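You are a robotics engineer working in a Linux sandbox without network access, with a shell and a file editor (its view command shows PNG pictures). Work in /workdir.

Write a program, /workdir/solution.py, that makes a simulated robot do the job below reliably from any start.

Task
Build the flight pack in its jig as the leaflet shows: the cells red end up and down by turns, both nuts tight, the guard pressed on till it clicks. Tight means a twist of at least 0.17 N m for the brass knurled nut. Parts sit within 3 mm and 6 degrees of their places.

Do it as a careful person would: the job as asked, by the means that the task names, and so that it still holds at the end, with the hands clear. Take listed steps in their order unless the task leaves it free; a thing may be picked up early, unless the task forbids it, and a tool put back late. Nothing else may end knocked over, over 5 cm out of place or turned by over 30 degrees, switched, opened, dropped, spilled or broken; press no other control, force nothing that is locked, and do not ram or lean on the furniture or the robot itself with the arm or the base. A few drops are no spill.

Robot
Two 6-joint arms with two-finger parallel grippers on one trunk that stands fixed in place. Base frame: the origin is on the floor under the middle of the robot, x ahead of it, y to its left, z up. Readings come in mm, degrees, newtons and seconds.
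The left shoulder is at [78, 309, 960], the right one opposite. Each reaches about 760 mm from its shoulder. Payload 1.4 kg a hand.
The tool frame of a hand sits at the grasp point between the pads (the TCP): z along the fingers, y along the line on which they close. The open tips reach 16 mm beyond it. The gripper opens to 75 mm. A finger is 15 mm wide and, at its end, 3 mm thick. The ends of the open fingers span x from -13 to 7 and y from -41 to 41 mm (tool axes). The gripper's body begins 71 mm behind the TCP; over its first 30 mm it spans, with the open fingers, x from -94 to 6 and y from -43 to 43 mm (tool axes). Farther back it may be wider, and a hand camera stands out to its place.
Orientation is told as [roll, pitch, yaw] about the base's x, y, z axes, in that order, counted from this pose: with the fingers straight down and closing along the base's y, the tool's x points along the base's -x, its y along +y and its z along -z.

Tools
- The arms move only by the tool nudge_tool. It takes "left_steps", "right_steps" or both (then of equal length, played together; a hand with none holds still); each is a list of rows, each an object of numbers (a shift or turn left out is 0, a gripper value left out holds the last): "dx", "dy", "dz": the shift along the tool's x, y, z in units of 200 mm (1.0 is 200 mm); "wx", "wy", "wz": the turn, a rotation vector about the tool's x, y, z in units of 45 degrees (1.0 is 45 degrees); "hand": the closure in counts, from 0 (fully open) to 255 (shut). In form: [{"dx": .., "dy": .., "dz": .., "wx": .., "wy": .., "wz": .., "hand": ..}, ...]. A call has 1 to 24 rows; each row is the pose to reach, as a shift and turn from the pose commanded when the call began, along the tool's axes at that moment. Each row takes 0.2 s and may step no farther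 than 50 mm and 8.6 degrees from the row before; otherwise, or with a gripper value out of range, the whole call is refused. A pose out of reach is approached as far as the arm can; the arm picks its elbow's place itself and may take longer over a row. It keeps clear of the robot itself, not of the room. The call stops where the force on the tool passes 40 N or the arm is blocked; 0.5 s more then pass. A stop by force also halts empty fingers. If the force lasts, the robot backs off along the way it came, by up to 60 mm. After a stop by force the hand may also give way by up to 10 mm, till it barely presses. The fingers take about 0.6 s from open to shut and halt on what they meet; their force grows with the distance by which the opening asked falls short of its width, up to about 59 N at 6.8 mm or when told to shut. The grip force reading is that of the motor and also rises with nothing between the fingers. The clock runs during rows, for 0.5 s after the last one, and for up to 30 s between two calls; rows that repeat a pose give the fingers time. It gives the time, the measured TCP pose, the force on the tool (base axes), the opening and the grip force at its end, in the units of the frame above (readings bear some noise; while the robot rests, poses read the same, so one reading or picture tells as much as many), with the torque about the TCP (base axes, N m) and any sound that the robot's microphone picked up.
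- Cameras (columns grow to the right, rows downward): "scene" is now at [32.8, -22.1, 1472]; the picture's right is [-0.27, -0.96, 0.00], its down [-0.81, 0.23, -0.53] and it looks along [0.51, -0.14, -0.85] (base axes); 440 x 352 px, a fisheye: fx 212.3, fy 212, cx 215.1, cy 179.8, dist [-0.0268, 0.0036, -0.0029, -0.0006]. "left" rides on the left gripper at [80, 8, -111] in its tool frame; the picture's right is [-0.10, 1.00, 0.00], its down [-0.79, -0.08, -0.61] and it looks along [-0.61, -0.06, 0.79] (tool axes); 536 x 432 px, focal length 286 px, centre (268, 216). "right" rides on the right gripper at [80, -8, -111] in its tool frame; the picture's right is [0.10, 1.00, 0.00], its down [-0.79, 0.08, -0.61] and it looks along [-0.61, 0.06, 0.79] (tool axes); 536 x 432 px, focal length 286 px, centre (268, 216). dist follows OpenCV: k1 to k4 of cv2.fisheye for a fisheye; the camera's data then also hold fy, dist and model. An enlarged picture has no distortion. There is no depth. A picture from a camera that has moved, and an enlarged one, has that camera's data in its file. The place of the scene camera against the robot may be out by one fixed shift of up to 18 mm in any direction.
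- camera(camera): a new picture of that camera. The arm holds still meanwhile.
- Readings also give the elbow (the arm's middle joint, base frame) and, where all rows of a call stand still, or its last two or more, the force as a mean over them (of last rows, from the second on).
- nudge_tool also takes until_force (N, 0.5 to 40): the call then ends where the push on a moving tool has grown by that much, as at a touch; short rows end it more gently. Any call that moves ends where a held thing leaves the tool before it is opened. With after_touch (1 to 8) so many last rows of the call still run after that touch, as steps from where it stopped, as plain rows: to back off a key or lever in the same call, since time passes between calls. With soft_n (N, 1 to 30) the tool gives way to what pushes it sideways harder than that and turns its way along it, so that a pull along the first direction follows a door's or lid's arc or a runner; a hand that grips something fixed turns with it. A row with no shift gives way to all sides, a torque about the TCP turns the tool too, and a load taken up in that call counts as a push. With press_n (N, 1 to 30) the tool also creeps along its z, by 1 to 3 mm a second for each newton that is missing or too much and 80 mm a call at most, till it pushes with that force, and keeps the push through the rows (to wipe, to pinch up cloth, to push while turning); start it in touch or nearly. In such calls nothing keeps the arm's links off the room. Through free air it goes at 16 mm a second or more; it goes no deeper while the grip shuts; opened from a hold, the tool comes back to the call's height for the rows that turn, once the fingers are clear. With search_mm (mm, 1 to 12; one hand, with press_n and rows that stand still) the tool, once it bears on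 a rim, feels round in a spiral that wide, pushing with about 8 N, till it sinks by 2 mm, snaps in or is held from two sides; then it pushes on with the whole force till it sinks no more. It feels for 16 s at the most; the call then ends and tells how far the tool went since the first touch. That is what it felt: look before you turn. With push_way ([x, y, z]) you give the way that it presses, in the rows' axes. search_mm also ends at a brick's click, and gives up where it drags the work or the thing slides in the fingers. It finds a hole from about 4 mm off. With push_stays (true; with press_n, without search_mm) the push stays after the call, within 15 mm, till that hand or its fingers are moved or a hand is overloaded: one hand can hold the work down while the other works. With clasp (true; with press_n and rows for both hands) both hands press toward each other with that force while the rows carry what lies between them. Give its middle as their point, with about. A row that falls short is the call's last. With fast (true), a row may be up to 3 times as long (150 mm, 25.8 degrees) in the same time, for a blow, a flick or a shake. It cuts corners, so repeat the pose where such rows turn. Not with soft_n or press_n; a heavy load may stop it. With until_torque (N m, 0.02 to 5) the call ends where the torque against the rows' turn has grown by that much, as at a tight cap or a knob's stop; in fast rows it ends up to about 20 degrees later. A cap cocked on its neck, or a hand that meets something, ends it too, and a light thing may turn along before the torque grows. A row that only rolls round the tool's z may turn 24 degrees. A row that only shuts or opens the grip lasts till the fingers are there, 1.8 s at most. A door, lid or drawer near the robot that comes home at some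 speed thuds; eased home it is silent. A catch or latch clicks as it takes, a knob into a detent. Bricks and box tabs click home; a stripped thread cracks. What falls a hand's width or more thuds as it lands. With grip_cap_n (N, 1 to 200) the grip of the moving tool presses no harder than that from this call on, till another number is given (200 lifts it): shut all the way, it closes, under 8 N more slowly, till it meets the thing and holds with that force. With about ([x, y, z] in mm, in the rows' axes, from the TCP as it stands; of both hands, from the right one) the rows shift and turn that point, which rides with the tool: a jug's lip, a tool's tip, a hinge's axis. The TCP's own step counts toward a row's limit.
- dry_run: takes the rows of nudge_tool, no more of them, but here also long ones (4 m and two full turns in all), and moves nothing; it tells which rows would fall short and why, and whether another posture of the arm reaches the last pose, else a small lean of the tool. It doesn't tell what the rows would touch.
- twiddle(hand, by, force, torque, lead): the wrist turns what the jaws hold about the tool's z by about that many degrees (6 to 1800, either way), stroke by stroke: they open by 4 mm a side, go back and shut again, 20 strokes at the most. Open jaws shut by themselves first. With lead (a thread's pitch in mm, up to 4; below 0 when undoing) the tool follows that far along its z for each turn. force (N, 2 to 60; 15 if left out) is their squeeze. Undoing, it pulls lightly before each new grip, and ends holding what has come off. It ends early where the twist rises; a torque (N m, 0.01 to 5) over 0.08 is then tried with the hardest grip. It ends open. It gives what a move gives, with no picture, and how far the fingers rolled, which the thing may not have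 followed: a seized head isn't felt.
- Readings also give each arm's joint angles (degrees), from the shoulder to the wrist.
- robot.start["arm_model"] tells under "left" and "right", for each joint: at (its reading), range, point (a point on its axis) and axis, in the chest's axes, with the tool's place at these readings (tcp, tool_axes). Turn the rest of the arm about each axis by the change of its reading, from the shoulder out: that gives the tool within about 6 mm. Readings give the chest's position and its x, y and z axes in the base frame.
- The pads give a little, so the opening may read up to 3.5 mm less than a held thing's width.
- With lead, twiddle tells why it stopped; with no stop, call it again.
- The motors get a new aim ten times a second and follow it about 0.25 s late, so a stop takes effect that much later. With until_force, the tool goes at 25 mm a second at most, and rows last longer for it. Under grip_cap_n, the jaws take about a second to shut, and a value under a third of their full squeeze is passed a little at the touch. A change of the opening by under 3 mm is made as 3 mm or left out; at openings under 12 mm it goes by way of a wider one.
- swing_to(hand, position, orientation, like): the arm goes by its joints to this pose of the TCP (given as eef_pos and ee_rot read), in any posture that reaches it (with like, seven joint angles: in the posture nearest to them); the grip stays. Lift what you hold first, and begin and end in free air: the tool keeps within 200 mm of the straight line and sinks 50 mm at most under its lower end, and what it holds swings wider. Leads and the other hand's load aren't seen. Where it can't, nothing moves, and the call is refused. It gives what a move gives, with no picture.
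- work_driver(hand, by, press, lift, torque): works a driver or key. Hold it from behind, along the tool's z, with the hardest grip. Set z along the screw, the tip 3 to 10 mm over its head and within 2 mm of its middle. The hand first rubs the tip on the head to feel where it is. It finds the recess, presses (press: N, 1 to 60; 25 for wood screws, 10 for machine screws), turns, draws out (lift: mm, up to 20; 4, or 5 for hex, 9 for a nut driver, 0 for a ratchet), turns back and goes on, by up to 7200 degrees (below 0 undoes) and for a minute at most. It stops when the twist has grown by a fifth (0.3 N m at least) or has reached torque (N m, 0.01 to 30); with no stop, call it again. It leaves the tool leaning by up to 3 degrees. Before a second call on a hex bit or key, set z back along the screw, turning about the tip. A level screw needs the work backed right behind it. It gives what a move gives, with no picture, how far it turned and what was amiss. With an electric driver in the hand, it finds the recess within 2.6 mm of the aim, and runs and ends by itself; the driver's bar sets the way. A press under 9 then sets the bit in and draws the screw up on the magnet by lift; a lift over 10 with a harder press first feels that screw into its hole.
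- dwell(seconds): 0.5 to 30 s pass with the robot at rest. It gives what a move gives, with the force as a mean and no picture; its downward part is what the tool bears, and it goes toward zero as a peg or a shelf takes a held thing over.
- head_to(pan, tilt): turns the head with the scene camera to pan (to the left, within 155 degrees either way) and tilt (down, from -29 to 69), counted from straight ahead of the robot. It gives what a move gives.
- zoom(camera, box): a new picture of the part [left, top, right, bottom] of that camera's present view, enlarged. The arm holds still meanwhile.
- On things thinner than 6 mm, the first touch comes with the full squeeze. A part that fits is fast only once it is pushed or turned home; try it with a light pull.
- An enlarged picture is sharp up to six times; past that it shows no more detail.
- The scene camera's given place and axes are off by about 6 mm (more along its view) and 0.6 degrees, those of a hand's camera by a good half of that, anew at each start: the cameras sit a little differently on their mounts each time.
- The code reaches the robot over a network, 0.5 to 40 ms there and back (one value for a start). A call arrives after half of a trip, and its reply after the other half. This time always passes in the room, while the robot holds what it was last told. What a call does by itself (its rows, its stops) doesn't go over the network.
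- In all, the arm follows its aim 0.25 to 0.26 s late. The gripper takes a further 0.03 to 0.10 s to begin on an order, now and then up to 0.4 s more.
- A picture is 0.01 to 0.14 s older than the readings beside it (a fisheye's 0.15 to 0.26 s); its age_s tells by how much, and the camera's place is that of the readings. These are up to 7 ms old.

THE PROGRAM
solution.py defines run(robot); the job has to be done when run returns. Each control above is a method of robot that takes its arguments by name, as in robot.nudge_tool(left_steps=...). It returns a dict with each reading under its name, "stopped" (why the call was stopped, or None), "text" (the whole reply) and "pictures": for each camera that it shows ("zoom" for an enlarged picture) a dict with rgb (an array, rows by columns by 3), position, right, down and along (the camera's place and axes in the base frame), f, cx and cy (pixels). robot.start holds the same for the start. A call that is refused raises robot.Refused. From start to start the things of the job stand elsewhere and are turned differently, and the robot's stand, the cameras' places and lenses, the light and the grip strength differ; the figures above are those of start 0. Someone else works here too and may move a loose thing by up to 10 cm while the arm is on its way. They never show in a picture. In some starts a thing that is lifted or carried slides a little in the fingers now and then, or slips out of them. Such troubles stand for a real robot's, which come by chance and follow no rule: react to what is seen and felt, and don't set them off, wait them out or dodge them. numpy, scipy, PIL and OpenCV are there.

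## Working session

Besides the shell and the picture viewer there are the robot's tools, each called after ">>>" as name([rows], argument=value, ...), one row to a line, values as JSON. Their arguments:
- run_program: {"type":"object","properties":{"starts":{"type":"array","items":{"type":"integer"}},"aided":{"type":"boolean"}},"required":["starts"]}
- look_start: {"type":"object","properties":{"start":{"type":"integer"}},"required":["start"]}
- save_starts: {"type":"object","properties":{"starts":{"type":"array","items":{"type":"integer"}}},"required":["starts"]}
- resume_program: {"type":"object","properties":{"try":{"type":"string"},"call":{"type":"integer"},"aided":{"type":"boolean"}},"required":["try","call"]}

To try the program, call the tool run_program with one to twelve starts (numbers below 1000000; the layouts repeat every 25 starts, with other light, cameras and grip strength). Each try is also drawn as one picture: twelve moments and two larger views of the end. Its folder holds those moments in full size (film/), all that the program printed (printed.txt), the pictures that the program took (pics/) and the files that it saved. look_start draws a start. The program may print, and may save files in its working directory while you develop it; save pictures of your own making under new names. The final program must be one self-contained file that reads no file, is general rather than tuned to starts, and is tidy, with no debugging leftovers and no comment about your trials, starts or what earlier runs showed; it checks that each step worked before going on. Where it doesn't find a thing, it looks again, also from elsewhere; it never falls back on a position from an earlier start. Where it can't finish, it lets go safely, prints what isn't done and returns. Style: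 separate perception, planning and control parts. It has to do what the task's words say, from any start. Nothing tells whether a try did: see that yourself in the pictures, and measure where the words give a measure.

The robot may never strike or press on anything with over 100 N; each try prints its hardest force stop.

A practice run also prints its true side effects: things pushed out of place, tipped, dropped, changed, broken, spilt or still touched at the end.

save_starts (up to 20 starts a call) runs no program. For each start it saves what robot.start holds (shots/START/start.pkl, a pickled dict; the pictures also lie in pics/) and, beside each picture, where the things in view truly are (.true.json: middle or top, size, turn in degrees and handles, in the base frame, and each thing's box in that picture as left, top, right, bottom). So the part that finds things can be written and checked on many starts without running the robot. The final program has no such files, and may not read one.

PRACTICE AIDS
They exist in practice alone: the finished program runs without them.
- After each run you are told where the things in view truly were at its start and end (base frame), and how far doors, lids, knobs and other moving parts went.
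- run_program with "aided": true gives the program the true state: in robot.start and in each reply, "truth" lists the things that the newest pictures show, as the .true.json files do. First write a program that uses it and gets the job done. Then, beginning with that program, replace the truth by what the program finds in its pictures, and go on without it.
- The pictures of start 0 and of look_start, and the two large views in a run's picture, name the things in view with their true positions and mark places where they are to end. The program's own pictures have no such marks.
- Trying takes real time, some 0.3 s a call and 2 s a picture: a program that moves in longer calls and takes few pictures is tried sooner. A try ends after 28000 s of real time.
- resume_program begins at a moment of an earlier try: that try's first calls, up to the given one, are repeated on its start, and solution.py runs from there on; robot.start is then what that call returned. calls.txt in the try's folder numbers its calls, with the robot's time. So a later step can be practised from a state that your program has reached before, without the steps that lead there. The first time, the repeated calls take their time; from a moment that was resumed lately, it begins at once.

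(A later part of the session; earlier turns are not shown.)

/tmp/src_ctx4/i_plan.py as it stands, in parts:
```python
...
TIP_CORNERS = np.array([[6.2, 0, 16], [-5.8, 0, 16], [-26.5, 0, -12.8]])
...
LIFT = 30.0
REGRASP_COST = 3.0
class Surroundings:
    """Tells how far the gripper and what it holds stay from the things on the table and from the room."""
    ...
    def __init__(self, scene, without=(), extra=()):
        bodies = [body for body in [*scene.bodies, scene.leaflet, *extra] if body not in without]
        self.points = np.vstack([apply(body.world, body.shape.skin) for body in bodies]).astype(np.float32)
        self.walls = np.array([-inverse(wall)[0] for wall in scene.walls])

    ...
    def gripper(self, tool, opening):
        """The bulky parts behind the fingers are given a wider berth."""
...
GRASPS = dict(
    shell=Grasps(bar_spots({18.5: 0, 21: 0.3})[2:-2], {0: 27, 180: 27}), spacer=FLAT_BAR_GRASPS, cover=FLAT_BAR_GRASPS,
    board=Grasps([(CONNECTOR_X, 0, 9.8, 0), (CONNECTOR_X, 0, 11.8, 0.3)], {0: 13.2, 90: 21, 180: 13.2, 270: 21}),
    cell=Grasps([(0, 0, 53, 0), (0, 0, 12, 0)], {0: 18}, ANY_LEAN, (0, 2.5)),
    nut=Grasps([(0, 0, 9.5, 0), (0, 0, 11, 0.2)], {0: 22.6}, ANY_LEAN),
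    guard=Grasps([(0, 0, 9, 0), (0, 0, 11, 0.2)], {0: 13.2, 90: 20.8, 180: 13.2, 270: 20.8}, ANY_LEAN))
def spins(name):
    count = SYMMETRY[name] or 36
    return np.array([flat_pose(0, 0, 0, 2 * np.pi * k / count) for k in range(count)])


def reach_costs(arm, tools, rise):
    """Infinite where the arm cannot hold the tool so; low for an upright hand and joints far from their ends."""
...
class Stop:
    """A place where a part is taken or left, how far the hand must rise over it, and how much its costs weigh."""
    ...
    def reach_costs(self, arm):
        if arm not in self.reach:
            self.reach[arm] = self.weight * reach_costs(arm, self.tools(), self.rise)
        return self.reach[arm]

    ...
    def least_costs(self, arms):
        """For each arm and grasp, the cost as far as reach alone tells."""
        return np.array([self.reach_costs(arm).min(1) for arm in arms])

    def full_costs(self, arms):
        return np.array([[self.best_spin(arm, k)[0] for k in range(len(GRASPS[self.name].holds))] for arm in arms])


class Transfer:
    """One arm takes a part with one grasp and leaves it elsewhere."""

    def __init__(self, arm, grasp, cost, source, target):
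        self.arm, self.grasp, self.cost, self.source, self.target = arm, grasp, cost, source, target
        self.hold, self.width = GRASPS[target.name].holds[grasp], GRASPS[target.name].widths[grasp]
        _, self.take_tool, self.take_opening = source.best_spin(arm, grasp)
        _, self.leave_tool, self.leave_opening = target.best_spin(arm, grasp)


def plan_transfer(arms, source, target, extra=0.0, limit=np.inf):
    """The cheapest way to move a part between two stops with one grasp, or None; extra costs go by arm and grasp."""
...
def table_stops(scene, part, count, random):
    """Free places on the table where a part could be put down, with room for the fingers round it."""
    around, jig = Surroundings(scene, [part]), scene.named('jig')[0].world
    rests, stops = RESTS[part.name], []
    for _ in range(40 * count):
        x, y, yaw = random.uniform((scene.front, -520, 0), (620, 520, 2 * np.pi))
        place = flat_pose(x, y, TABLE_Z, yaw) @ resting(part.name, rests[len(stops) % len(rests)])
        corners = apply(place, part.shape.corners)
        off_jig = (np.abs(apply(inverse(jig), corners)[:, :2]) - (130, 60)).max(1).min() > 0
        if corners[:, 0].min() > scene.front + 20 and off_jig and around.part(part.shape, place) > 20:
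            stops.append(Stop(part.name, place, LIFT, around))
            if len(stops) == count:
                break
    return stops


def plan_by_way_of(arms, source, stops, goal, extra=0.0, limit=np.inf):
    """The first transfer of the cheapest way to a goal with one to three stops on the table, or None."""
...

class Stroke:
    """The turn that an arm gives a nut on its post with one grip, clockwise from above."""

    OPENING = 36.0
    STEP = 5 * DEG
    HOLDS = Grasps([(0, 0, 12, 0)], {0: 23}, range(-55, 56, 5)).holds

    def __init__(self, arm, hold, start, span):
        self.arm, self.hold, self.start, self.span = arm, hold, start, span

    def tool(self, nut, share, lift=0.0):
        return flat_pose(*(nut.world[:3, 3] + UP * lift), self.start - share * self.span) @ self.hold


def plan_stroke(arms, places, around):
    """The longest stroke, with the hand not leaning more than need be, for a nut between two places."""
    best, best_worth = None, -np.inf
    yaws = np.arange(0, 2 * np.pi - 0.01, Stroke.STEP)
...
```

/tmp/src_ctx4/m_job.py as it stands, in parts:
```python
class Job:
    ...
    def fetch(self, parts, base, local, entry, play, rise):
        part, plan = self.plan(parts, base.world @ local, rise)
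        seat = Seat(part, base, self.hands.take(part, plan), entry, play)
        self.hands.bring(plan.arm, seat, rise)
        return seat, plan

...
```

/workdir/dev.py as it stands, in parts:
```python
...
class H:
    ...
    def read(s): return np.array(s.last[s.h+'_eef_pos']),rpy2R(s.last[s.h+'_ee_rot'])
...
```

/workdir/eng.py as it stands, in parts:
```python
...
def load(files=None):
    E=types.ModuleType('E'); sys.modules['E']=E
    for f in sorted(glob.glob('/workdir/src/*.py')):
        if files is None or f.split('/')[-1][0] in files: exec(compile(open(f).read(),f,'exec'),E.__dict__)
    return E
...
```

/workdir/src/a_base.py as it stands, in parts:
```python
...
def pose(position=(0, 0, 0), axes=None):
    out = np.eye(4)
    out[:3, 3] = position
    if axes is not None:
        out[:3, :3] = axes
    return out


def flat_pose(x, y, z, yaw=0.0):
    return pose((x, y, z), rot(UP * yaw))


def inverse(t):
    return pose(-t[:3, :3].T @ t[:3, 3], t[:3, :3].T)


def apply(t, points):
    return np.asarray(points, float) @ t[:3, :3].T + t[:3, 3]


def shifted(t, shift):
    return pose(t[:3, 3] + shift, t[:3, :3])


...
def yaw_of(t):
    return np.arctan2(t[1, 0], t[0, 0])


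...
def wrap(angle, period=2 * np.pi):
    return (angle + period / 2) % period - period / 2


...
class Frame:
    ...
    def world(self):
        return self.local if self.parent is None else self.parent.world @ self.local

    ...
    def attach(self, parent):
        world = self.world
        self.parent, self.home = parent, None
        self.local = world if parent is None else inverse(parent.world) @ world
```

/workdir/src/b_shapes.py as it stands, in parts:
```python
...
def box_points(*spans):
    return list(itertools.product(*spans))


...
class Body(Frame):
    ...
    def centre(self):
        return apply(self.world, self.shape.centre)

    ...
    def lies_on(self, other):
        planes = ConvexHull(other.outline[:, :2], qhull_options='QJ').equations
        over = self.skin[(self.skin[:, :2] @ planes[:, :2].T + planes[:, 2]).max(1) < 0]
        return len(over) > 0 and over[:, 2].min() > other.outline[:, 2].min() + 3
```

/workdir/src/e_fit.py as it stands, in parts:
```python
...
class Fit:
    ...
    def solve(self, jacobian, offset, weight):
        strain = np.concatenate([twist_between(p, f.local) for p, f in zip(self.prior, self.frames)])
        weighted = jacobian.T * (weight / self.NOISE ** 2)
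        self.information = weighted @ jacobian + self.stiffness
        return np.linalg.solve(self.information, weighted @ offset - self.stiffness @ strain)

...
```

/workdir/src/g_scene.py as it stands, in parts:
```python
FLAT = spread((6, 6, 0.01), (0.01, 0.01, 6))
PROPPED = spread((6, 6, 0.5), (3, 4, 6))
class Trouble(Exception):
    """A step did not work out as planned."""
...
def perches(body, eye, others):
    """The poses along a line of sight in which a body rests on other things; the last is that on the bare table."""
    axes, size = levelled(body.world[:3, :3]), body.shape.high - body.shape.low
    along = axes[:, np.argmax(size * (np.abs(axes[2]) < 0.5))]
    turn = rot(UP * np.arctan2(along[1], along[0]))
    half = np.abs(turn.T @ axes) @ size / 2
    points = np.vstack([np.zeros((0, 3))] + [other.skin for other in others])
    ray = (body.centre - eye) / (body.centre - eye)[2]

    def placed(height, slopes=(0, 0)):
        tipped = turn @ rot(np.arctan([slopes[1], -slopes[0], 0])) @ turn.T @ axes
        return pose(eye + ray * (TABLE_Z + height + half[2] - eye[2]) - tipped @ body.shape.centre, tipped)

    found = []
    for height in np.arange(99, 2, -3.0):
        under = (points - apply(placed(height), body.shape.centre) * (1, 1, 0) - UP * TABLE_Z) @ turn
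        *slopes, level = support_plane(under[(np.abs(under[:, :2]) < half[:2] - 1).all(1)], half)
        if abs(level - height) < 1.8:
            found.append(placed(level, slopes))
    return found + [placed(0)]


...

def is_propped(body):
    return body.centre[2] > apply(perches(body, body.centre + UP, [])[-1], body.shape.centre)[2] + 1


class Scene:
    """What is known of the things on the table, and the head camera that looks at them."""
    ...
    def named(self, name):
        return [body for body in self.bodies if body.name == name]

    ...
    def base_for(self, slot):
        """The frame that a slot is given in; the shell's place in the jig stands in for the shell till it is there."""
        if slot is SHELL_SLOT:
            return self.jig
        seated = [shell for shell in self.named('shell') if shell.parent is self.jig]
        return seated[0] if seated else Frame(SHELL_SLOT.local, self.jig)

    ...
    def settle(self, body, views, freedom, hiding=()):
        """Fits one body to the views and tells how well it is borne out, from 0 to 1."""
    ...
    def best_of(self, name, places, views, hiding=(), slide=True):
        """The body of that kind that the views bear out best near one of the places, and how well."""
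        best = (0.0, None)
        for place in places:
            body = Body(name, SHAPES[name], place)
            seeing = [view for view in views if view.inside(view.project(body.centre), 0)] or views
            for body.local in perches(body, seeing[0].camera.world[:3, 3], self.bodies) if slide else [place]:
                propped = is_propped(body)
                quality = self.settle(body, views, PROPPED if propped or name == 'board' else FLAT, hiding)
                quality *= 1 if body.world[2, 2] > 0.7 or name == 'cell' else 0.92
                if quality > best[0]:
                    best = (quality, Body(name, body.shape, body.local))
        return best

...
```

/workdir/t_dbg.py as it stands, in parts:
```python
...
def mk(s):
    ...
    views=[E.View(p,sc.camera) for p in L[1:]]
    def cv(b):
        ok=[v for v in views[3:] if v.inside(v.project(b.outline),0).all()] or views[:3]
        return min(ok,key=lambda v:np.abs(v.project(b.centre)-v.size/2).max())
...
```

```bash
cd /workdir; python - <<'EOF'
def sub(path, old, new, count=1):
    s=open(path).read(); assert old in s, (path, old); open(path,'w').write(s.replace(old,new,count))
sub('src/g_scene.py','''                propped = is_propped(body)
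                quality = self.settle(body, views, PROPPED if propped or name == 'board' else FLAT, hiding)
                quality *= 1 if body.world[2, 2] > 0.7 or name == 'cell' else 0.92
''','''                propped = is_propped(body) or name == 'board'
                quality = self.settle(body, views, PROPPED if propped else FLAT, hiding)
                quality *= 0.88 if propped and slide else 1
                quality *= 1 if body.world[2, 2] > 0.7 or name == 'cell' else 0.92
''')
sub('src/g_scene.py','''def is_propped(body):
    return body.centre[2] > apply(perches(body, body.centre + UP, [])[-1], body.shape.centre)[2] + 1
''','''def grounded(body):
    """The pose of a body that has sunk straight down and lies flat on the table."""
    return perches(body, body.centre + UP * 500, [])[-1]


def is_propped(body, height=1.0):
    return body.centre[2] > apply(grounded(body), body.shape.centre)[2] + height
''')
sub('src/g_scene.py',"    for height in np.arange(99, 2, -3.0):\n","    for height in np.arange(99, 2, -3.0) if others else []:\n")
sub('src/i_plan.py',"np.vstack([apply(body.world, body.shape.skin) for body in bodies])","np.vstack([body.skin for body in bodies])")
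sub('src/i_plan.py','''    """One arm takes a part with one grasp and leaves it elsewhere."""

    def __init__(self, arm, grasp, cost, source, target):
        self.arm, self.grasp, self.cost, self.source, self.target = arm, grasp, cost, source, target
''','''    """One arm takes a part with one grasp and leaves it elsewhere."""

    def __init__(self, arm, grasp, cost, source, target):
        self.arm, self.grasp, self.cost, self.source, self.target = arm, grasp, cost, source, target
        self.part = self.slot = None
''')
sub('src/i_plan.py','''    around, jig = Surroundings(scene, [part]), scene.named('jig')[0].world
    rests, stops = RESTS[part.name], []
''','''    around, jig = Surroundings(scene, [part]), shifted(scene.jig.world, (18, 0, 0))
    rests, stops = [rest for rest in RESTS[part.name] if rest != OVER or part.name == 'cell'], []
''')
sub('src/i_plan.py',"- (130, 60)).max(1).min() > 0","- (130, 78)).max(1).min() > 0")
sub('src/i_plan.py',"around.part(part.shape, place) > 20:","around.part(part.shape, place) > 24:")
sub('src/i_plan.py','''class Stroke:
''','''class Pull:
    """Shut fingertips go down behind one end of a flat bar and swing that end round toward the arm."""

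    TIP_HEIGHT, START_GAP = 1.5, 11.0

    def __init__(self, arm, part, contact, angle, axes):
        self.arm, self.part, self.contact, self.angle, self.axes = arm, part, np.array(contact), angle, axes
        self.cost, self.slot = np.inf, None

    def places(self):
        """Friction makes the bar turn about a point beyond its middle."""
        x, y = self.contact
        pivot = pose((x - np.sign(x) * np.hypot(x, self.part.shape.high[0]), 0, 0))
        angles = -np.sign(x * y) * np.arange(0, self.angle + 0.01, 3 * DEG)
        return np.array([self.part.world @ pivot @ flat_pose(0, 0, 0, angle) @ inverse(pivot) for angle in angles])

    def tools(self):
        """Tool poses from a start clear of the bar; the finger's front edge bears on the bar's far top edge."""
        edge = np.r_[self.contact, self.part.shape.high[2]]
        start = apply(self.part.world, edge + (0, np.sign(edge[1]) * self.START_GAP, 0))
        points = np.array([start, *(apply(place, edge) for place in self.places())])
        way = self.axes[:, 2]
        corners = points + way * (TABLE_Z + self.TIP_HEIGHT - points[:, 2:]) / way[2]
        return np.array([pose(corner - self.axes @ TIP_CORNERS[0], self.axes) for corner in corners])


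def plan_pull(arms, part, scene, goal):
    """The pull that leaves a bar where it is easiest to go on with it, or None."""
    around, with_part = Surroundings(scene, [part]), Surroundings(scene)
    holding, options = goal.full_costs(arms), []
    for x, y, angle in box_points((-70, -52, 52, 70), (-13.5, 13.5), np.array([30, 45, 60, 75]) * DEG):
        places = Pull(None, part, (x, y), angle, None).places()
        onward = 0
        for place in places[[-3, -1]]:
            there = Stop(part.name, place, LIFT, around).least_costs(arms) + GRASPS[part.name].costs
            onward = max(onward, min((there + holding).min(), there.min() + REGRASP_COST + 4))
        crowding = max(0, 6 - min(around.part(part.shape, place) for place in places[2::2]))
        at_edge = apply(places[-1], part.shape.corners)[:, 0].min() < scene.front + 30
        for arm, turn, lean in box_points(arms, (-20, 0, 20), range(20, 51, 5)) if not at_edge else []:
            way = apply(part.world, (x, y, 0)) - arm.kin.base
            axes = rot(UP * (np.arctan2(way[1], way[0]) + turn * DEG)) @ rot((0, -lean * DEG, 0)) @ FINGERS_DOWN
            pull = Pull(arm, part, (x, y), angle, axes)
            if np.isfinite(onward):
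                reach = reach_costs(arm, pull.tools()[[0, -1]], LIFT).max()
                pull.cost = onward + 0.6 * reach + crowding + 2 * angle + abs(turn) / 40
                options.append(pull)
    for pull in sorted(options, key=lambda pull: pull.cost)[:300]:
        tools = pull.tools()
        descent = [with_part.gripper(shifted(tools[0], UP * height), 0) for height in (0, LIFT / 2, LIFT)]
        if np.isfinite(pull.cost) and min(descent) > 2 and min(around.gripper(tool, 0) for tool in tools[::2]) > 3:
            return pull
    return None


def plan_put_down(arm, scene, random):
    """A near, free place on the table that suits the grip on a held part, and the opening to let go of it with."""
    part, options = arm.held, []
    for stop in table_stops(scene, part, 300, random):
        places = stop.place @ spins(part.name)
        costs = reach_costs(arm, places @ inverse(part.local), LIFT)
        costs += np.linalg.norm(stop.place[:3, 3] - part.centre) / 100
        options.append((costs.min(), places[costs.argmin()], stop.around))
    for cost, place, around in sorted(options, key=lambda option: option[0]):
        if np.isfinite(cost) and around.gripper(place @ inverse(part.local), arm.opening + 14) > 3:
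            return place, arm.opening + 14
    raise Trouble(f'no place to put the {part.name} down')


class Planner:
    """Chooses the next move toward filling a slot: the part itself, a new grasp on it, or something in its way."""

    FAIR_COST = 9.0

    def __init__(self, scene, arms):
        self.scene, self.arms = scene, arms
        self.random = np.random.default_rng(0)
        self.doubts = {name: np.zeros((len(arms), len(grasps.holds))) for name, grasps in GRASPS.items()}

    def distrust(self, plan):
        """Makes grasps like one that failed a little dearer."""
        holds = GRASPS[plan.part.name].holds
        apart = ((holds - plan.hold)[:, :3] ** 2 / (0.15, 0.15, 0.15, 400)).sum((1, 2))
        self.doubts[plan.part.name][self.arms.index(plan.arm)] += np.exp(-apart)

    def source(self, part):
        others = Surroundings(self.scene, [part])
        rise = next((rise for rise in np.arange(LIFT, 90, 10)
                     if others.part(part.shape, shifted(part.world, UP * (rise - 8))) > 0.5), 90)
        return Stop(part.name, part.world, rise, Surroundings(self.scene))

    def goal(self, part, slot):
        place = self.scene.base_for(slot).world @ slot.local
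        return Stop(part.name, place, slot.rise, Surroundings(self.scene, [part], [Body(part.name, part.shape, place)]), 1.5)

    def by_table(self, part, source, goal, limit=np.inf):
        stops = table_stops(self.scene, part, 250, self.random)
        return plan_by_way_of(self.arms, source, stops, goal, self.doubts[part.name], limit)

    def aside(self, part):
        """A move that takes a part out of the way, to where it will be easy to fetch."""
        source = self.source(part)
        plan = self.by_table(part, source, self.goal(part, next(slot for slot in SLOTS if slot.name == part.name)))
        for stop in table_stops(self.scene, part, 40, self.random) if plan is None else []:
            plan = plan or plan_transfer(self.arms, source, stop, self.doubts[part.name])
        if plan:
            plan.part = part
        return plan

    def onward(self, parts, slot):
        """The cheapest move that brings one of the parts to the slot, or nearer to it."""
        best, limit = None, np.inf
        ends = {part: (self.source(part), self.goal(part, slot)) for part in parts}
        for part in parts:
            plan = plan_transfer(self.arms, *ends[part], self.doubts[part.name], limit)
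            if plan:
                plan.part, plan.slot, best, limit = part, slot, plan, plan.cost
        for part in sorted(parts, key=lambda part: -part.world[2, 2] * slot.local[2, 2])[:3]:
            plan = self.by_table(part, *ends[part], limit) if limit > self.FAIR_COST else None
            if plan:
                plan.part, best, limit = part, plan, plan.cost
        if limit > self.FAIR_COST + 3 and slot.name in ('spacer', 'cover') and not is_propped(parts[0]):
            pull = plan_pull(self.arms, parts[0], self.scene, ends[parts[0]][1])
            best = pull if pull and pull.cost < limit + 3 else best
        return best

    def next_move(self, slot):
        loose, parts = self.scene.loose(), self.scene.loose(slot.name)
        if not parts:
            raise Trouble(f'no {slot.name} was found')
        parts = [part for part in parts if part.lies_on(self.scene.jig)] or parts
        for body in loose:
            if body not in parts and any(body.lies_on(under) for under in [self.scene.jig, *parts]):
                plan = self.aside(body)
                if plan:
                    return plan
        plan = self.onward(parts, slot)
        gaps = {body: Surroundings(self.scene, [b for b in self.scene.bodies if b is not body]).part(part.shape, part.world)
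                for part in parts[:1] for body in loose if body not in parts and plan is None}
        for body in sorted(gaps, key=gaps.get):
            plan = plan or (self.aside(body) if gaps[body] < Surroundings.FAR else None)
        if plan is None:
            raise Trouble(f'no way to move the {slot.name}')
        return plan


class Stroke:
''')
sub('src/i_plan.py','''        return flat_pose(*(nut.world[:3, 3] + UP * lift), self.start - share * self.span) @ self.hold
''','''        return flat_pose(*(nut.world[:3, 3] + UP * lift), self.start - share * self.span) @ self.hold

    def turned(self):
        """How far the hand has turned since the stroke's start."""
        return wrap(self.start - yaw_of(self.arm.tool.world @ inverse(self.hold)) - self.span / 2) + self.span / 2
''')
EOF
cat > t_plan.py <<'EOF'
import eng,pickle,numpy as np,cv2,glob,json,time,sys
E=eng.load('abcdefghik')
class R: pass
def desc(t):
    if t is None: return None
    f=lambda T,o:'(l%d y%d rm%d op%d)'%(np.degrees(np.arcsin(-T[2,0])),np.degrees(np.arctan2(-T[0,1],T[1,1])),np.degrees(t.arm.kin.solve(T)[1]),o)
    if isinstance(t,E.Pull): return 'PULL %s %.1f %s %s ang %d'%(t.arm.side[0],t.cost,f(t.tools()[0],0),t.contact,round(t.angle/E.DEG))
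    return '%s %s %.1f %s %s x%d'%('->' if t.slot else 'VIA %s'%(t.target.place[:2,3].round(),),t.arm.side[0],t.cost,f(t.take_tool,t.take_opening-t.width),f(t.leave_tool,t.leave_opening-t.width),E.apply(t.hold,E.TIP)[0])
def scene(s):
    r=R(); r.start=pickle.load(open(f'shots/{s}/start.pkl','rb')); arms=[E.Arm(r,h) for h in('left','right')]
    B,walls,leaf,front=pickle.load(open(f'/tmp/scene{s}.pkl','rb'))
    sc=E.Scene(None); sc.bodies=[E.Body(n,E.SHAPES[n],w) for n,w in B]; sc.walls=walls; sc.leaflet=E.Body('leaflet',E.SHAPES['leaflet'],leaf)
    sc.jig,sc.rack=sc.bodies[:2]; sc.front=front
    return sc,arms
def play(sc,arms,slots,verbose=False):
    P=E.Planner(sc,arms)
    for slot in slots:
        for leg in range(6):
            t0=time.time()
            try: t=P.next_move(slot)
            except E.Trouble as e: print('   FAIL',e,'%.0fs'%(time.time()-t0),[(b.centre.round(),round(E.yaw_of(b.world)/E.DEG)) for b in sc.loose(slot.name)]); break
            b=t.part
            if verbose or not t.slot or t.cost>7: print('  ',b.name,b.centre[:2].round(),round(E.yaw_of(b.world)/E.DEG),desc(t),'%.0fs'%(time.time()-t0))
            b.local=t.places()[-1] if isinstance(t,E.Pull) else t.target.place
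            if t.slot: b.attach(sc.base_for(slot)); break
if __name__=='__main__':
  for s in map(int,sys.argv[1:]):
    sc,arms=scene(s); print('start',s,sc.jig.world[:2,3].round()); play(sc,arms,E.SLOTS)
    for x in E.POSTS:
        S=sc.named('shell')[0].world; sts=[E.apply(S,(x,0,z)) for z in (80,96)]
        nut=min(sc.named('nut'),key=lambda n:np.linalg.norm(n.centre-sts[0])); 
        if nut.parent is None: continue
        nut.local=E.pose((x,0,80)); st=E.plan_stroke(arms,sts,E.Surroundings(sc))
        print('   stroke',st and (st.arm.side,round(st.span/E.DEG),round(np.degrees(np.arccos(-st.hold[2,2])))))
EOF
cat > /tmp/mk.sh <<'EOF'
cd /workdir; python t_scene.py "$@" ; python t_plan.py "$@"
EOF
sed -i 's/def cv(b):/def cv(b):/' t_dbg.py
(bash /tmp/mk.sh 0 1 2 3 4 5 6 7 8 9 > /tmp/a.txt 2>&1 &) ; (bash /tmp/mk.sh 10 11 12 13 14 15 16 17 18 19 > /tmp/b.txt 2>&1 &); sleep 1
```

```text
(no output)
```

```bash
cd /workdir; sleep 240; cat /tmp/a.txt /tmp/b.txt
```

```text
0 16.8s 16 front -195 off [-1.58 -2.74  0.52] [('shell', [4.1, -2.1, -0.0], 1, 0), ('board', [3.1, -0.3, -0.8], 1, 0), ('cover', [4.4, 0.3, -0.7], 0, 0)]
1 16.6s 16 front -192 off [ 3.38 -6.2   0.52] [('cell', [0.2, 51.0, 0.0], 0, 180), ('guard', [0.5, -0.3, -0.5], 3, 0)]
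2 15.9s 16 front -192 off [-6.44 -1.74  0.52] []
3 16.9s 16 front -192 off [ -3.88 -10.14   0.53] [('shell', [-4.2, 0.7, -0.0], 0, 0), ('spacer', [-2.9, 0.6, -0.6], 0, 0), ('cover', [-3.9, -0.9, -0.7], 0, 0)]
4 18.1s 16 front -192 off [-4.53  3.8   0.52] []
5 17.2s 16 front -195 off [11.01  0.69  0.52] [('cell', [-0.5, -52.6, 0.0], 0, -180), ('board', [-4.5, 0.4, -0.8], -1, 0), ('spacer', [-6.7, 0.6, -0.6], 0, 0), ('cover', [-7.1, -1.7, -0.7], -1, 0)]
6 17.2s 15 front -192 off [-4.36 -5.52  0.52] [('board', [6.3, -4.0, -10.8], -1, 0)]
7 18.0s 16 front -192 off [-3.45 -0.72  0.52] [('guard', [-0.3, 0.3, -0.5], 2, 0)]
8 18.9s 16 front -192 off [-8.07  2.34  0.52] [('shell', [2.8, 0.9, -0.0], 0, 0), ('board', [2.6, 0.6, -2.0], 0, 0), ('cover', [3.1, 1.7, -0.7], 0, 0)]
9 19.4s 16 front -192 off [-12.13   3.71   0.52] [('shell', [2.9, -0.8, -0.0], 0, 0), ('board', [3.0, 2.2, -0.5], 1, -2), ('spacer', [3.3, -0.4, -0.6], 0, 0), ('cover', [3.1, 1.7, -0.7], 1, 0)]
10 18.3s 16 front -195 off [ -4.08 -10.71   0.52] [('shell', [-7.7, 1.9, -0.0], -1, 0), ('board', [-8.0, -2.0, -1.1], -2, 1), ('spacer', [-7.2, 0.3, -0.6], -1, 0), ('cover', [-9.1, -1.6, -0.7], 179, 0), ('guard', [2.4, 2.5, -0.5], -1, 0)]
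11 18.8s 16 front -192 off [-4.85 -4.56  0.52] []
12 15.9s 16 front -192 off [ 1.83 -0.39  0.52] [('shell', [-2.7, 0.0, -0.0], 0, 0), ('board', [-2.7, -1.2, -2.2], 0, 0), ('cover', [-3.5, -0.3, -0.7], 0, 0)]
13 20.1s 16 front -192 off [-2.84  9.41  0.52] [('board', [3.0, 0.6, -1.5], 0, 2)]
14 18.1s 16 front -192 off [-3.08  6.89  0.53] []
15 20.3s 16 front -192 off [-11.37  10.24   0.52] [('board', [2.9, -0.1, -1.5], 1, 0), ('cover', [2.5, 0.5, -0.7], 0, 0)]
16 18.2s 16 front -192 off [0.1  7.47 0.52] []
17 19.6s 16 front -195 off [11.09 -5.07  0.53] [('shell', [-6.8, 0.1, -0.0], -1, 0), ('board', [-4.7, -1.1, -0.9], -1, 0), ('spacer', [-13.2, 2.7, 13.3], 1, 3), ('cover', [-6.4, -2.8, -0.7], -1, 0)]
18 18.4s 16 front -192 off [-4.27 -5.53  0.52] [('board', [0.5, -0.2, -2.6], -1, 1)]
19 21.1s 16 front -192 off [-13.87   1.29   0.52] [('board', [2.2, 0.5, -2.4], 0, -3)]
```

```bash
cd /workdir; ls -la . src; echo ----; cat /tmp/a.txt | head -150; echo; cat /tmp/b.txt | head -150; ps aux | grep python | head
```

```text
.:
total 144
drwxr-xr-x  8 agent agent 4096 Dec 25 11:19 .
drwxr-xr-x 22 root  root  4096 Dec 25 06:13 ..
drwxr-xr-x  2 agent agent 4096 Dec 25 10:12 __pycache__
-rw-r--r--  1 agent agent 2072 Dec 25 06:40 ba.py
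-rw-r--r--  1 agent agent 1247 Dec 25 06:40 cal1.py
-rw-r--r--  1 agent agent 6818 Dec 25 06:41 cal2.pkl
-rw-r--r--  1 agent agent 1752 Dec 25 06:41 cal2.py
-rw-r--r--  1 agent agent 2463 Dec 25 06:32 dev.py
-rw-r--r--  1 agent agent  609 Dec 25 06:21 dump_true.py
-rw-r--r--  1 agent agent  849 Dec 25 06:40 eng.py
-rw-r--r--  1 agent agent 1669 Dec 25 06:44 fing1.py
-rw-r--r--  1 agent agent 3274 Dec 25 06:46 fing2.py
-rw-r--r--  1 agent agent 3781 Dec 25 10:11 harness.py
-rw-r--r--  1 agent agent 2251 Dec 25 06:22 kin.py
-rw-r--r--  1 agent agent 3489 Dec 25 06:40 models.py
-rw-r--r--  1 agent agent  732 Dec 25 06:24 mont.py
-rw-r--r--  1 agent agent  973 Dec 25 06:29 ortho.py
drwxr-xr-x  2 agent agent 4096 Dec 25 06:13 pics
-rw-r--r--  1 agent agent 1078 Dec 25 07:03 plot.py
drwxr-xr-x 62 agent agent 4096 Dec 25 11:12 runs
drwxr-xr-x 22 agent agent 4096 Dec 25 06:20 shots
-rw-r--r--  1 agent agent  689 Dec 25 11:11 solution.py
drwxr-xr-x  2 agent agent 4096 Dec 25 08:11 src
drwxr-xr-x  3 agent agent 4096 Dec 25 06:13 start0
-rw-r--r--  1 agent agent 1160 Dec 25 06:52 stiff.py
-rw-r--r--  1 agent agent 1480 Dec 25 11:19 t_dbg.py
-rw-r--r--  1 agent agent 1468 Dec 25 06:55 t_find.py
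-rw-r--r--  1 agent agent  775 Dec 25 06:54 t_hull.py
-rw-r--r--  1 agent agent  811 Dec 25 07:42 t_id.py
-rw-r--r--  1 agent agent  649 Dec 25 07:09 t_id2.py
-rw-r--r--  1 agent agent 2265 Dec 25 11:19 t_plan.py
-rw-r--r--  1 agent agent 1474 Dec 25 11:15 t_scene.py
-rw-r--r--  1 agent agent    2 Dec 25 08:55 verb

src:
total 140
drwxr-xr-x 2 agent agent  4096 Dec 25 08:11 .
drwxr-xr-x 8 agent agent  4096 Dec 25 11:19 ..
-rw-r--r-- 1 agent agent  3795 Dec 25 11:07 a_base.py
-rw-r--r-- 1 agent agent  9230 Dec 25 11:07 b_shapes.py
-rw-r--r-- 1 agent agent   786 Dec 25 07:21 c_colours.py
-rw-r--r-- 1 agent agent  6142 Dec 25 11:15 d_parts.py
-rw-r--r-- 1 agent agent 14065 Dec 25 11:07 e_fit.py
-rw-r--r-- 1 agent agent  8094 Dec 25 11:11 f_find.py
-rw-r--r-- 1 agent agent 12840 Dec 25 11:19 g_scene.py
-rw-r--r-- 1 agent agent  4517 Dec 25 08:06 h_kin.py
-rw-r--r-- 1 agent agent 23283 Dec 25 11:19 i_plan.py
-rw-r--r-- 1 agent agent 12632 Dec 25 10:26 k_arm.py
-rw-r--r-- 1 agent agent 11165 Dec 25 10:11 l_hands.py
-rw-r--r-- 1 agent agent   149 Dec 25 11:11 m_job.py
----
0 16.8s 16 front -195 off [-1.58 -2.74  0.52] [('shell', [4.1, -2.1, -0.0], 1, 0), ('board', [3.1, -0.3, -0.8], 1, 0), ('cover', [4.4, 0.3, -0.7], 0, 0)]
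1 16.6s 16 front -192 off [ 3.38 -6.2   0.52] [('cell', [0.2, 51.0, 0.0], 0, 180), ('guard', [0.5, -0.3, -0.5], 3, 0)]
2 15.9s 16 front -192 off [-6.44 -1.74  0.52] []
3 16.9s 16 front -192 off [ -3.88 -10.14   0.53] [('shell', [-4.2, 0.7, -0.0], 0, 0), ('spacer', [-2.9, 0.6, -0.6], 0, 0), ('cover', [-3.9, -0.9, -0.7], 0, 0)]
4 18.1s 16 front -192 off [-4.53  3.8   0.52] []
5 17.2s 16 front -195 off [11.01  0.69  0.52] [('cell', [-0.5, -52.6, 0.0], 0, -180), ('board', [-4.5, 0.4, -0.8], -1, 0), ('spacer', [-6.7, 0.6, -0.6], 0, 0), ('cover', [-7.1, -1.7, -0.7], -1, 0)]
6 17.2s 15 front -192 off [-4.36 -5.52  0.52] [('board', [6.3, -4.0, -10.8], -1, 0)]
7 18.0s 16 front -192 off [-3.45 -0.72  0.52] [('guard', [-0.3, 0.3, -0.5], 2, 0)]
8 18.9s 16 front -192 off [-8.07  2.34  0.52] [('shell', [2.8, 0.9, -0.0], 0, 0), ('board', [2.6, 0.6, -2.0], 0, 0), ('cover', [3.1, 1.7, -0.7], 0, 0)]
9 19.4s 16 front -192 off [-12.13   3.71   0.52] [('shell', [2.9, -0.8, -0.0], 0, 0), ('board', [3.0, 2.2, -0.5], 1, -2), ('spacer', [3.3, -0.4, -0.6], 0, 0), ('cover', [3.1, 1.7, -0.7], 1, 0)]

10 18.3s 16 front -195 off [ -4.08 -10.71   0.52] [('shell', [-7.7, 1.9, -0.0], -1, 0), ('board', [-8.0, -2.0, -1.1], -2, 1), ('spacer', [-7.2, 0.3, -0.6], -1, 0), ('cover', [-9.1, -1.6, -0.7], 179, 0), ('guard', [2.4, 2.5, -0.5], -1, 0)]
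11 18.8s 16 front -192 off [-4.85 -4.56  0.52] []
12 15.9s 16 front -192 off [ 1.83 -0.39  0.52] [('shell', [-2.7, 0.0, -0.0], 0, 0), ('board', [-2.7, -1.2, -2.2], 0, 0), ('cover', [-3.5, -0.3, -0.7], 0, 0)]
13 20.1s 16 front -192 off [-2.84  9.41  0.52] [('board', [3.0, 0.6, -1.5], 0, 2)]
14 18.1s 16 front -192 off [-3.08  6.89  0.53] []
15 20.3s 16 front -192 off [-11.37  10.24   0.52] [('board', [2.9, -0.1, -1.5], 1, 0), ('cover', [2.5, 0.5, -0.7], 0, 0)]
16 18.2s 16 front -192 off [0.1  7.47 0.52] []
17 19.6s 16 front -195 off [11.09 -5.07  0.53] [('shell', [-6.8, 0.1, -0.0], -1, 0), ('board', [-4.7, -1.1, -0.9], -1, 0), ('spacer', [-13.2, 2.7, 13.3], 1, 3), ('cover', [-6.4, -2.8, -0.7], -1, 0)]
18 18.4s 16 front -192 off [-4.27 -5.53  0.52] [('board', [0.5, -0.2, -2.6], -1, 1)]
19 21.1s 16 front -192 off [-13.87   1.29   0.52] [('board', [2.2, 0.5, -2.4], 0, -3)]
agent     5643  0.0  0.0   4320  2644 ?        S    11:25   0:00 grep python
```

```bash
cd /workdir; wc -l src/*.py; cat src/a_base.py
```

```text
   140 src/a_base.py
   191 src/b_shapes.py
    10 src/c_colours.py
   110 src/d_parts.py
   279 src/e_fit.py
   142 src/f_find.py
   257 src/g_scene.py
    91 src/h_kin.py
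   466 src/i_plan.py
   245 src/k_arm.py
   228 src/l_hands.py
     5 src/m_job.py
  2164 total
"""Builds the flight pack in its jig.

The file has four parts: geometry (poses, shapes of the parts), perception (finding the parts and
fitting their shapes to the pictures), planning (reach, clearance, grasps) and control (the arms
and the assembly steps). Lengths are in mm, angles in radians unless a name says degrees.
"""
import itertools

import cv2
import numpy as np
from scipy.linalg import block_diag
from scipy.optimize import linprog
from scipy.spatial import ConvexHull
from scipy.spatial.transform import Rotation

cv2.setNumThreads(1)

# ======================================================================================
# Geometry
# ======================================================================================

DEG = np.pi / 180
UP = np.array([0.0, 0.0, 1.0])
FINGERS_DOWN = np.diag([-1.0, 1.0, -1.0])


def unit(v):
    v = np.asarray(v, float)
    return v / np.maximum(np.linalg.norm(v, axis=-1, keepdims=True), 1e-12)


def rot(vector):
    return Rotation.from_rotvec(vector).as_matrix()


def rotvec(matrix):
    return Rotation.from_matrix(matrix).as_rotvec()


def pose(position=(0, 0, 0), axes=None):
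    out = np.eye(4)
    out[:3, 3] = position
    if axes is not None:
        out[:3, :3] = axes
    return out


def flat_pose(x, y, z, yaw=0.0):
    return pose((x, y, z), rot(UP * yaw))


def inverse(t):
    return pose(-t[:3, :3].T @ t[:3, 3], t[:3, :3].T)


def apply(t, points):
    return np.asarray(points, float) @ t[:3, :3].T + t[:3, 3]


def shifted(t, shift):
    return pose(t[:3, 3] + shift, t[:3, :3])


def nudged(t, twist):
    """The pose after a small shift and turn along its own axes."""
    return t @ pose(twist[:3], rot(twist[3:]))


def twist_between(a, b):
    d = inverse(a) @ b
    return np.r_[d[:3, 3], rotvec(d[:3, :3])]


def displaced(tool, error):
    """A pose shifted, and turned about its own origin, along the base axes."""
    return pose(tool[:3, 3] + error[:3], rot(error[3:]) @ tool[:3, :3])


def displacement(a, b):
    return np.r_[b[:3, 3] - a[:3, 3], rotvec(b[:3, :3] @ a[:3, :3].T)]


def blend(a, b, share):
    turn = rotvec(a[:3, :3].T @ b[:3, :3])
    return pose(a[:3, 3] + share * (b[:3, 3] - a[:3, 3]), a[:3, :3] @ rot(turn * share))


def yaw_of(t):
    return np.arctan2(t[1, 0], t[0, 0])


def tilt_of(t):
    return np.arccos(np.clip(t[2, 2], -1, 1))


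def wrap(angle, period=2 * np.pi):
    return (angle + period / 2) % period - period / 2


def orthonormal(matrix):
    u, _, vt = np.linalg.svd(matrix)
    return u @ vt


def levelled(axes):
    """The axes after the least turn that sets one of them upright."""
    k = np.argmax(np.abs(axes[2]))
    nearest = axes[:, k] * np.sign(axes[2, k])
    return rot(unit(np.cross(nearest, UP)) * np.arccos(min(nearest[2], 1))) @ axes


def spread(shift, turn_deg):
    """Standard deviations of a pose along its own axes."""
    return np.r_[np.broadcast_to(shift, 3), np.broadcast_to(turn_deg, 3) * DEG].astype(float)


def lying_spread(freedom, t):
    """A spread given for an upright body, along the axes of one that may lie on its side."""
    return np.sqrt(freedom.reshape(2, 3) ** 2 @ levelled(t[:3, :3]) ** 2).ravel()


class Frame:
    """A pose that may ride on another frame; its home is where it is known to belong there."""

    def __init__(self, local, parent=None):
        self.local, self.parent, self.home = local, parent, None

    @property
    def world(self):
        return self.local if self.parent is None else self.parent.world @ self.local

    def chain(self):
        return [self] + (self.parent.chain() if self.parent else [])

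    def attach(self, parent):
        world = self.world
        self.parent, self.home = parent, None
        self.local = world if parent is None else inverse(parent.world) @ world
```

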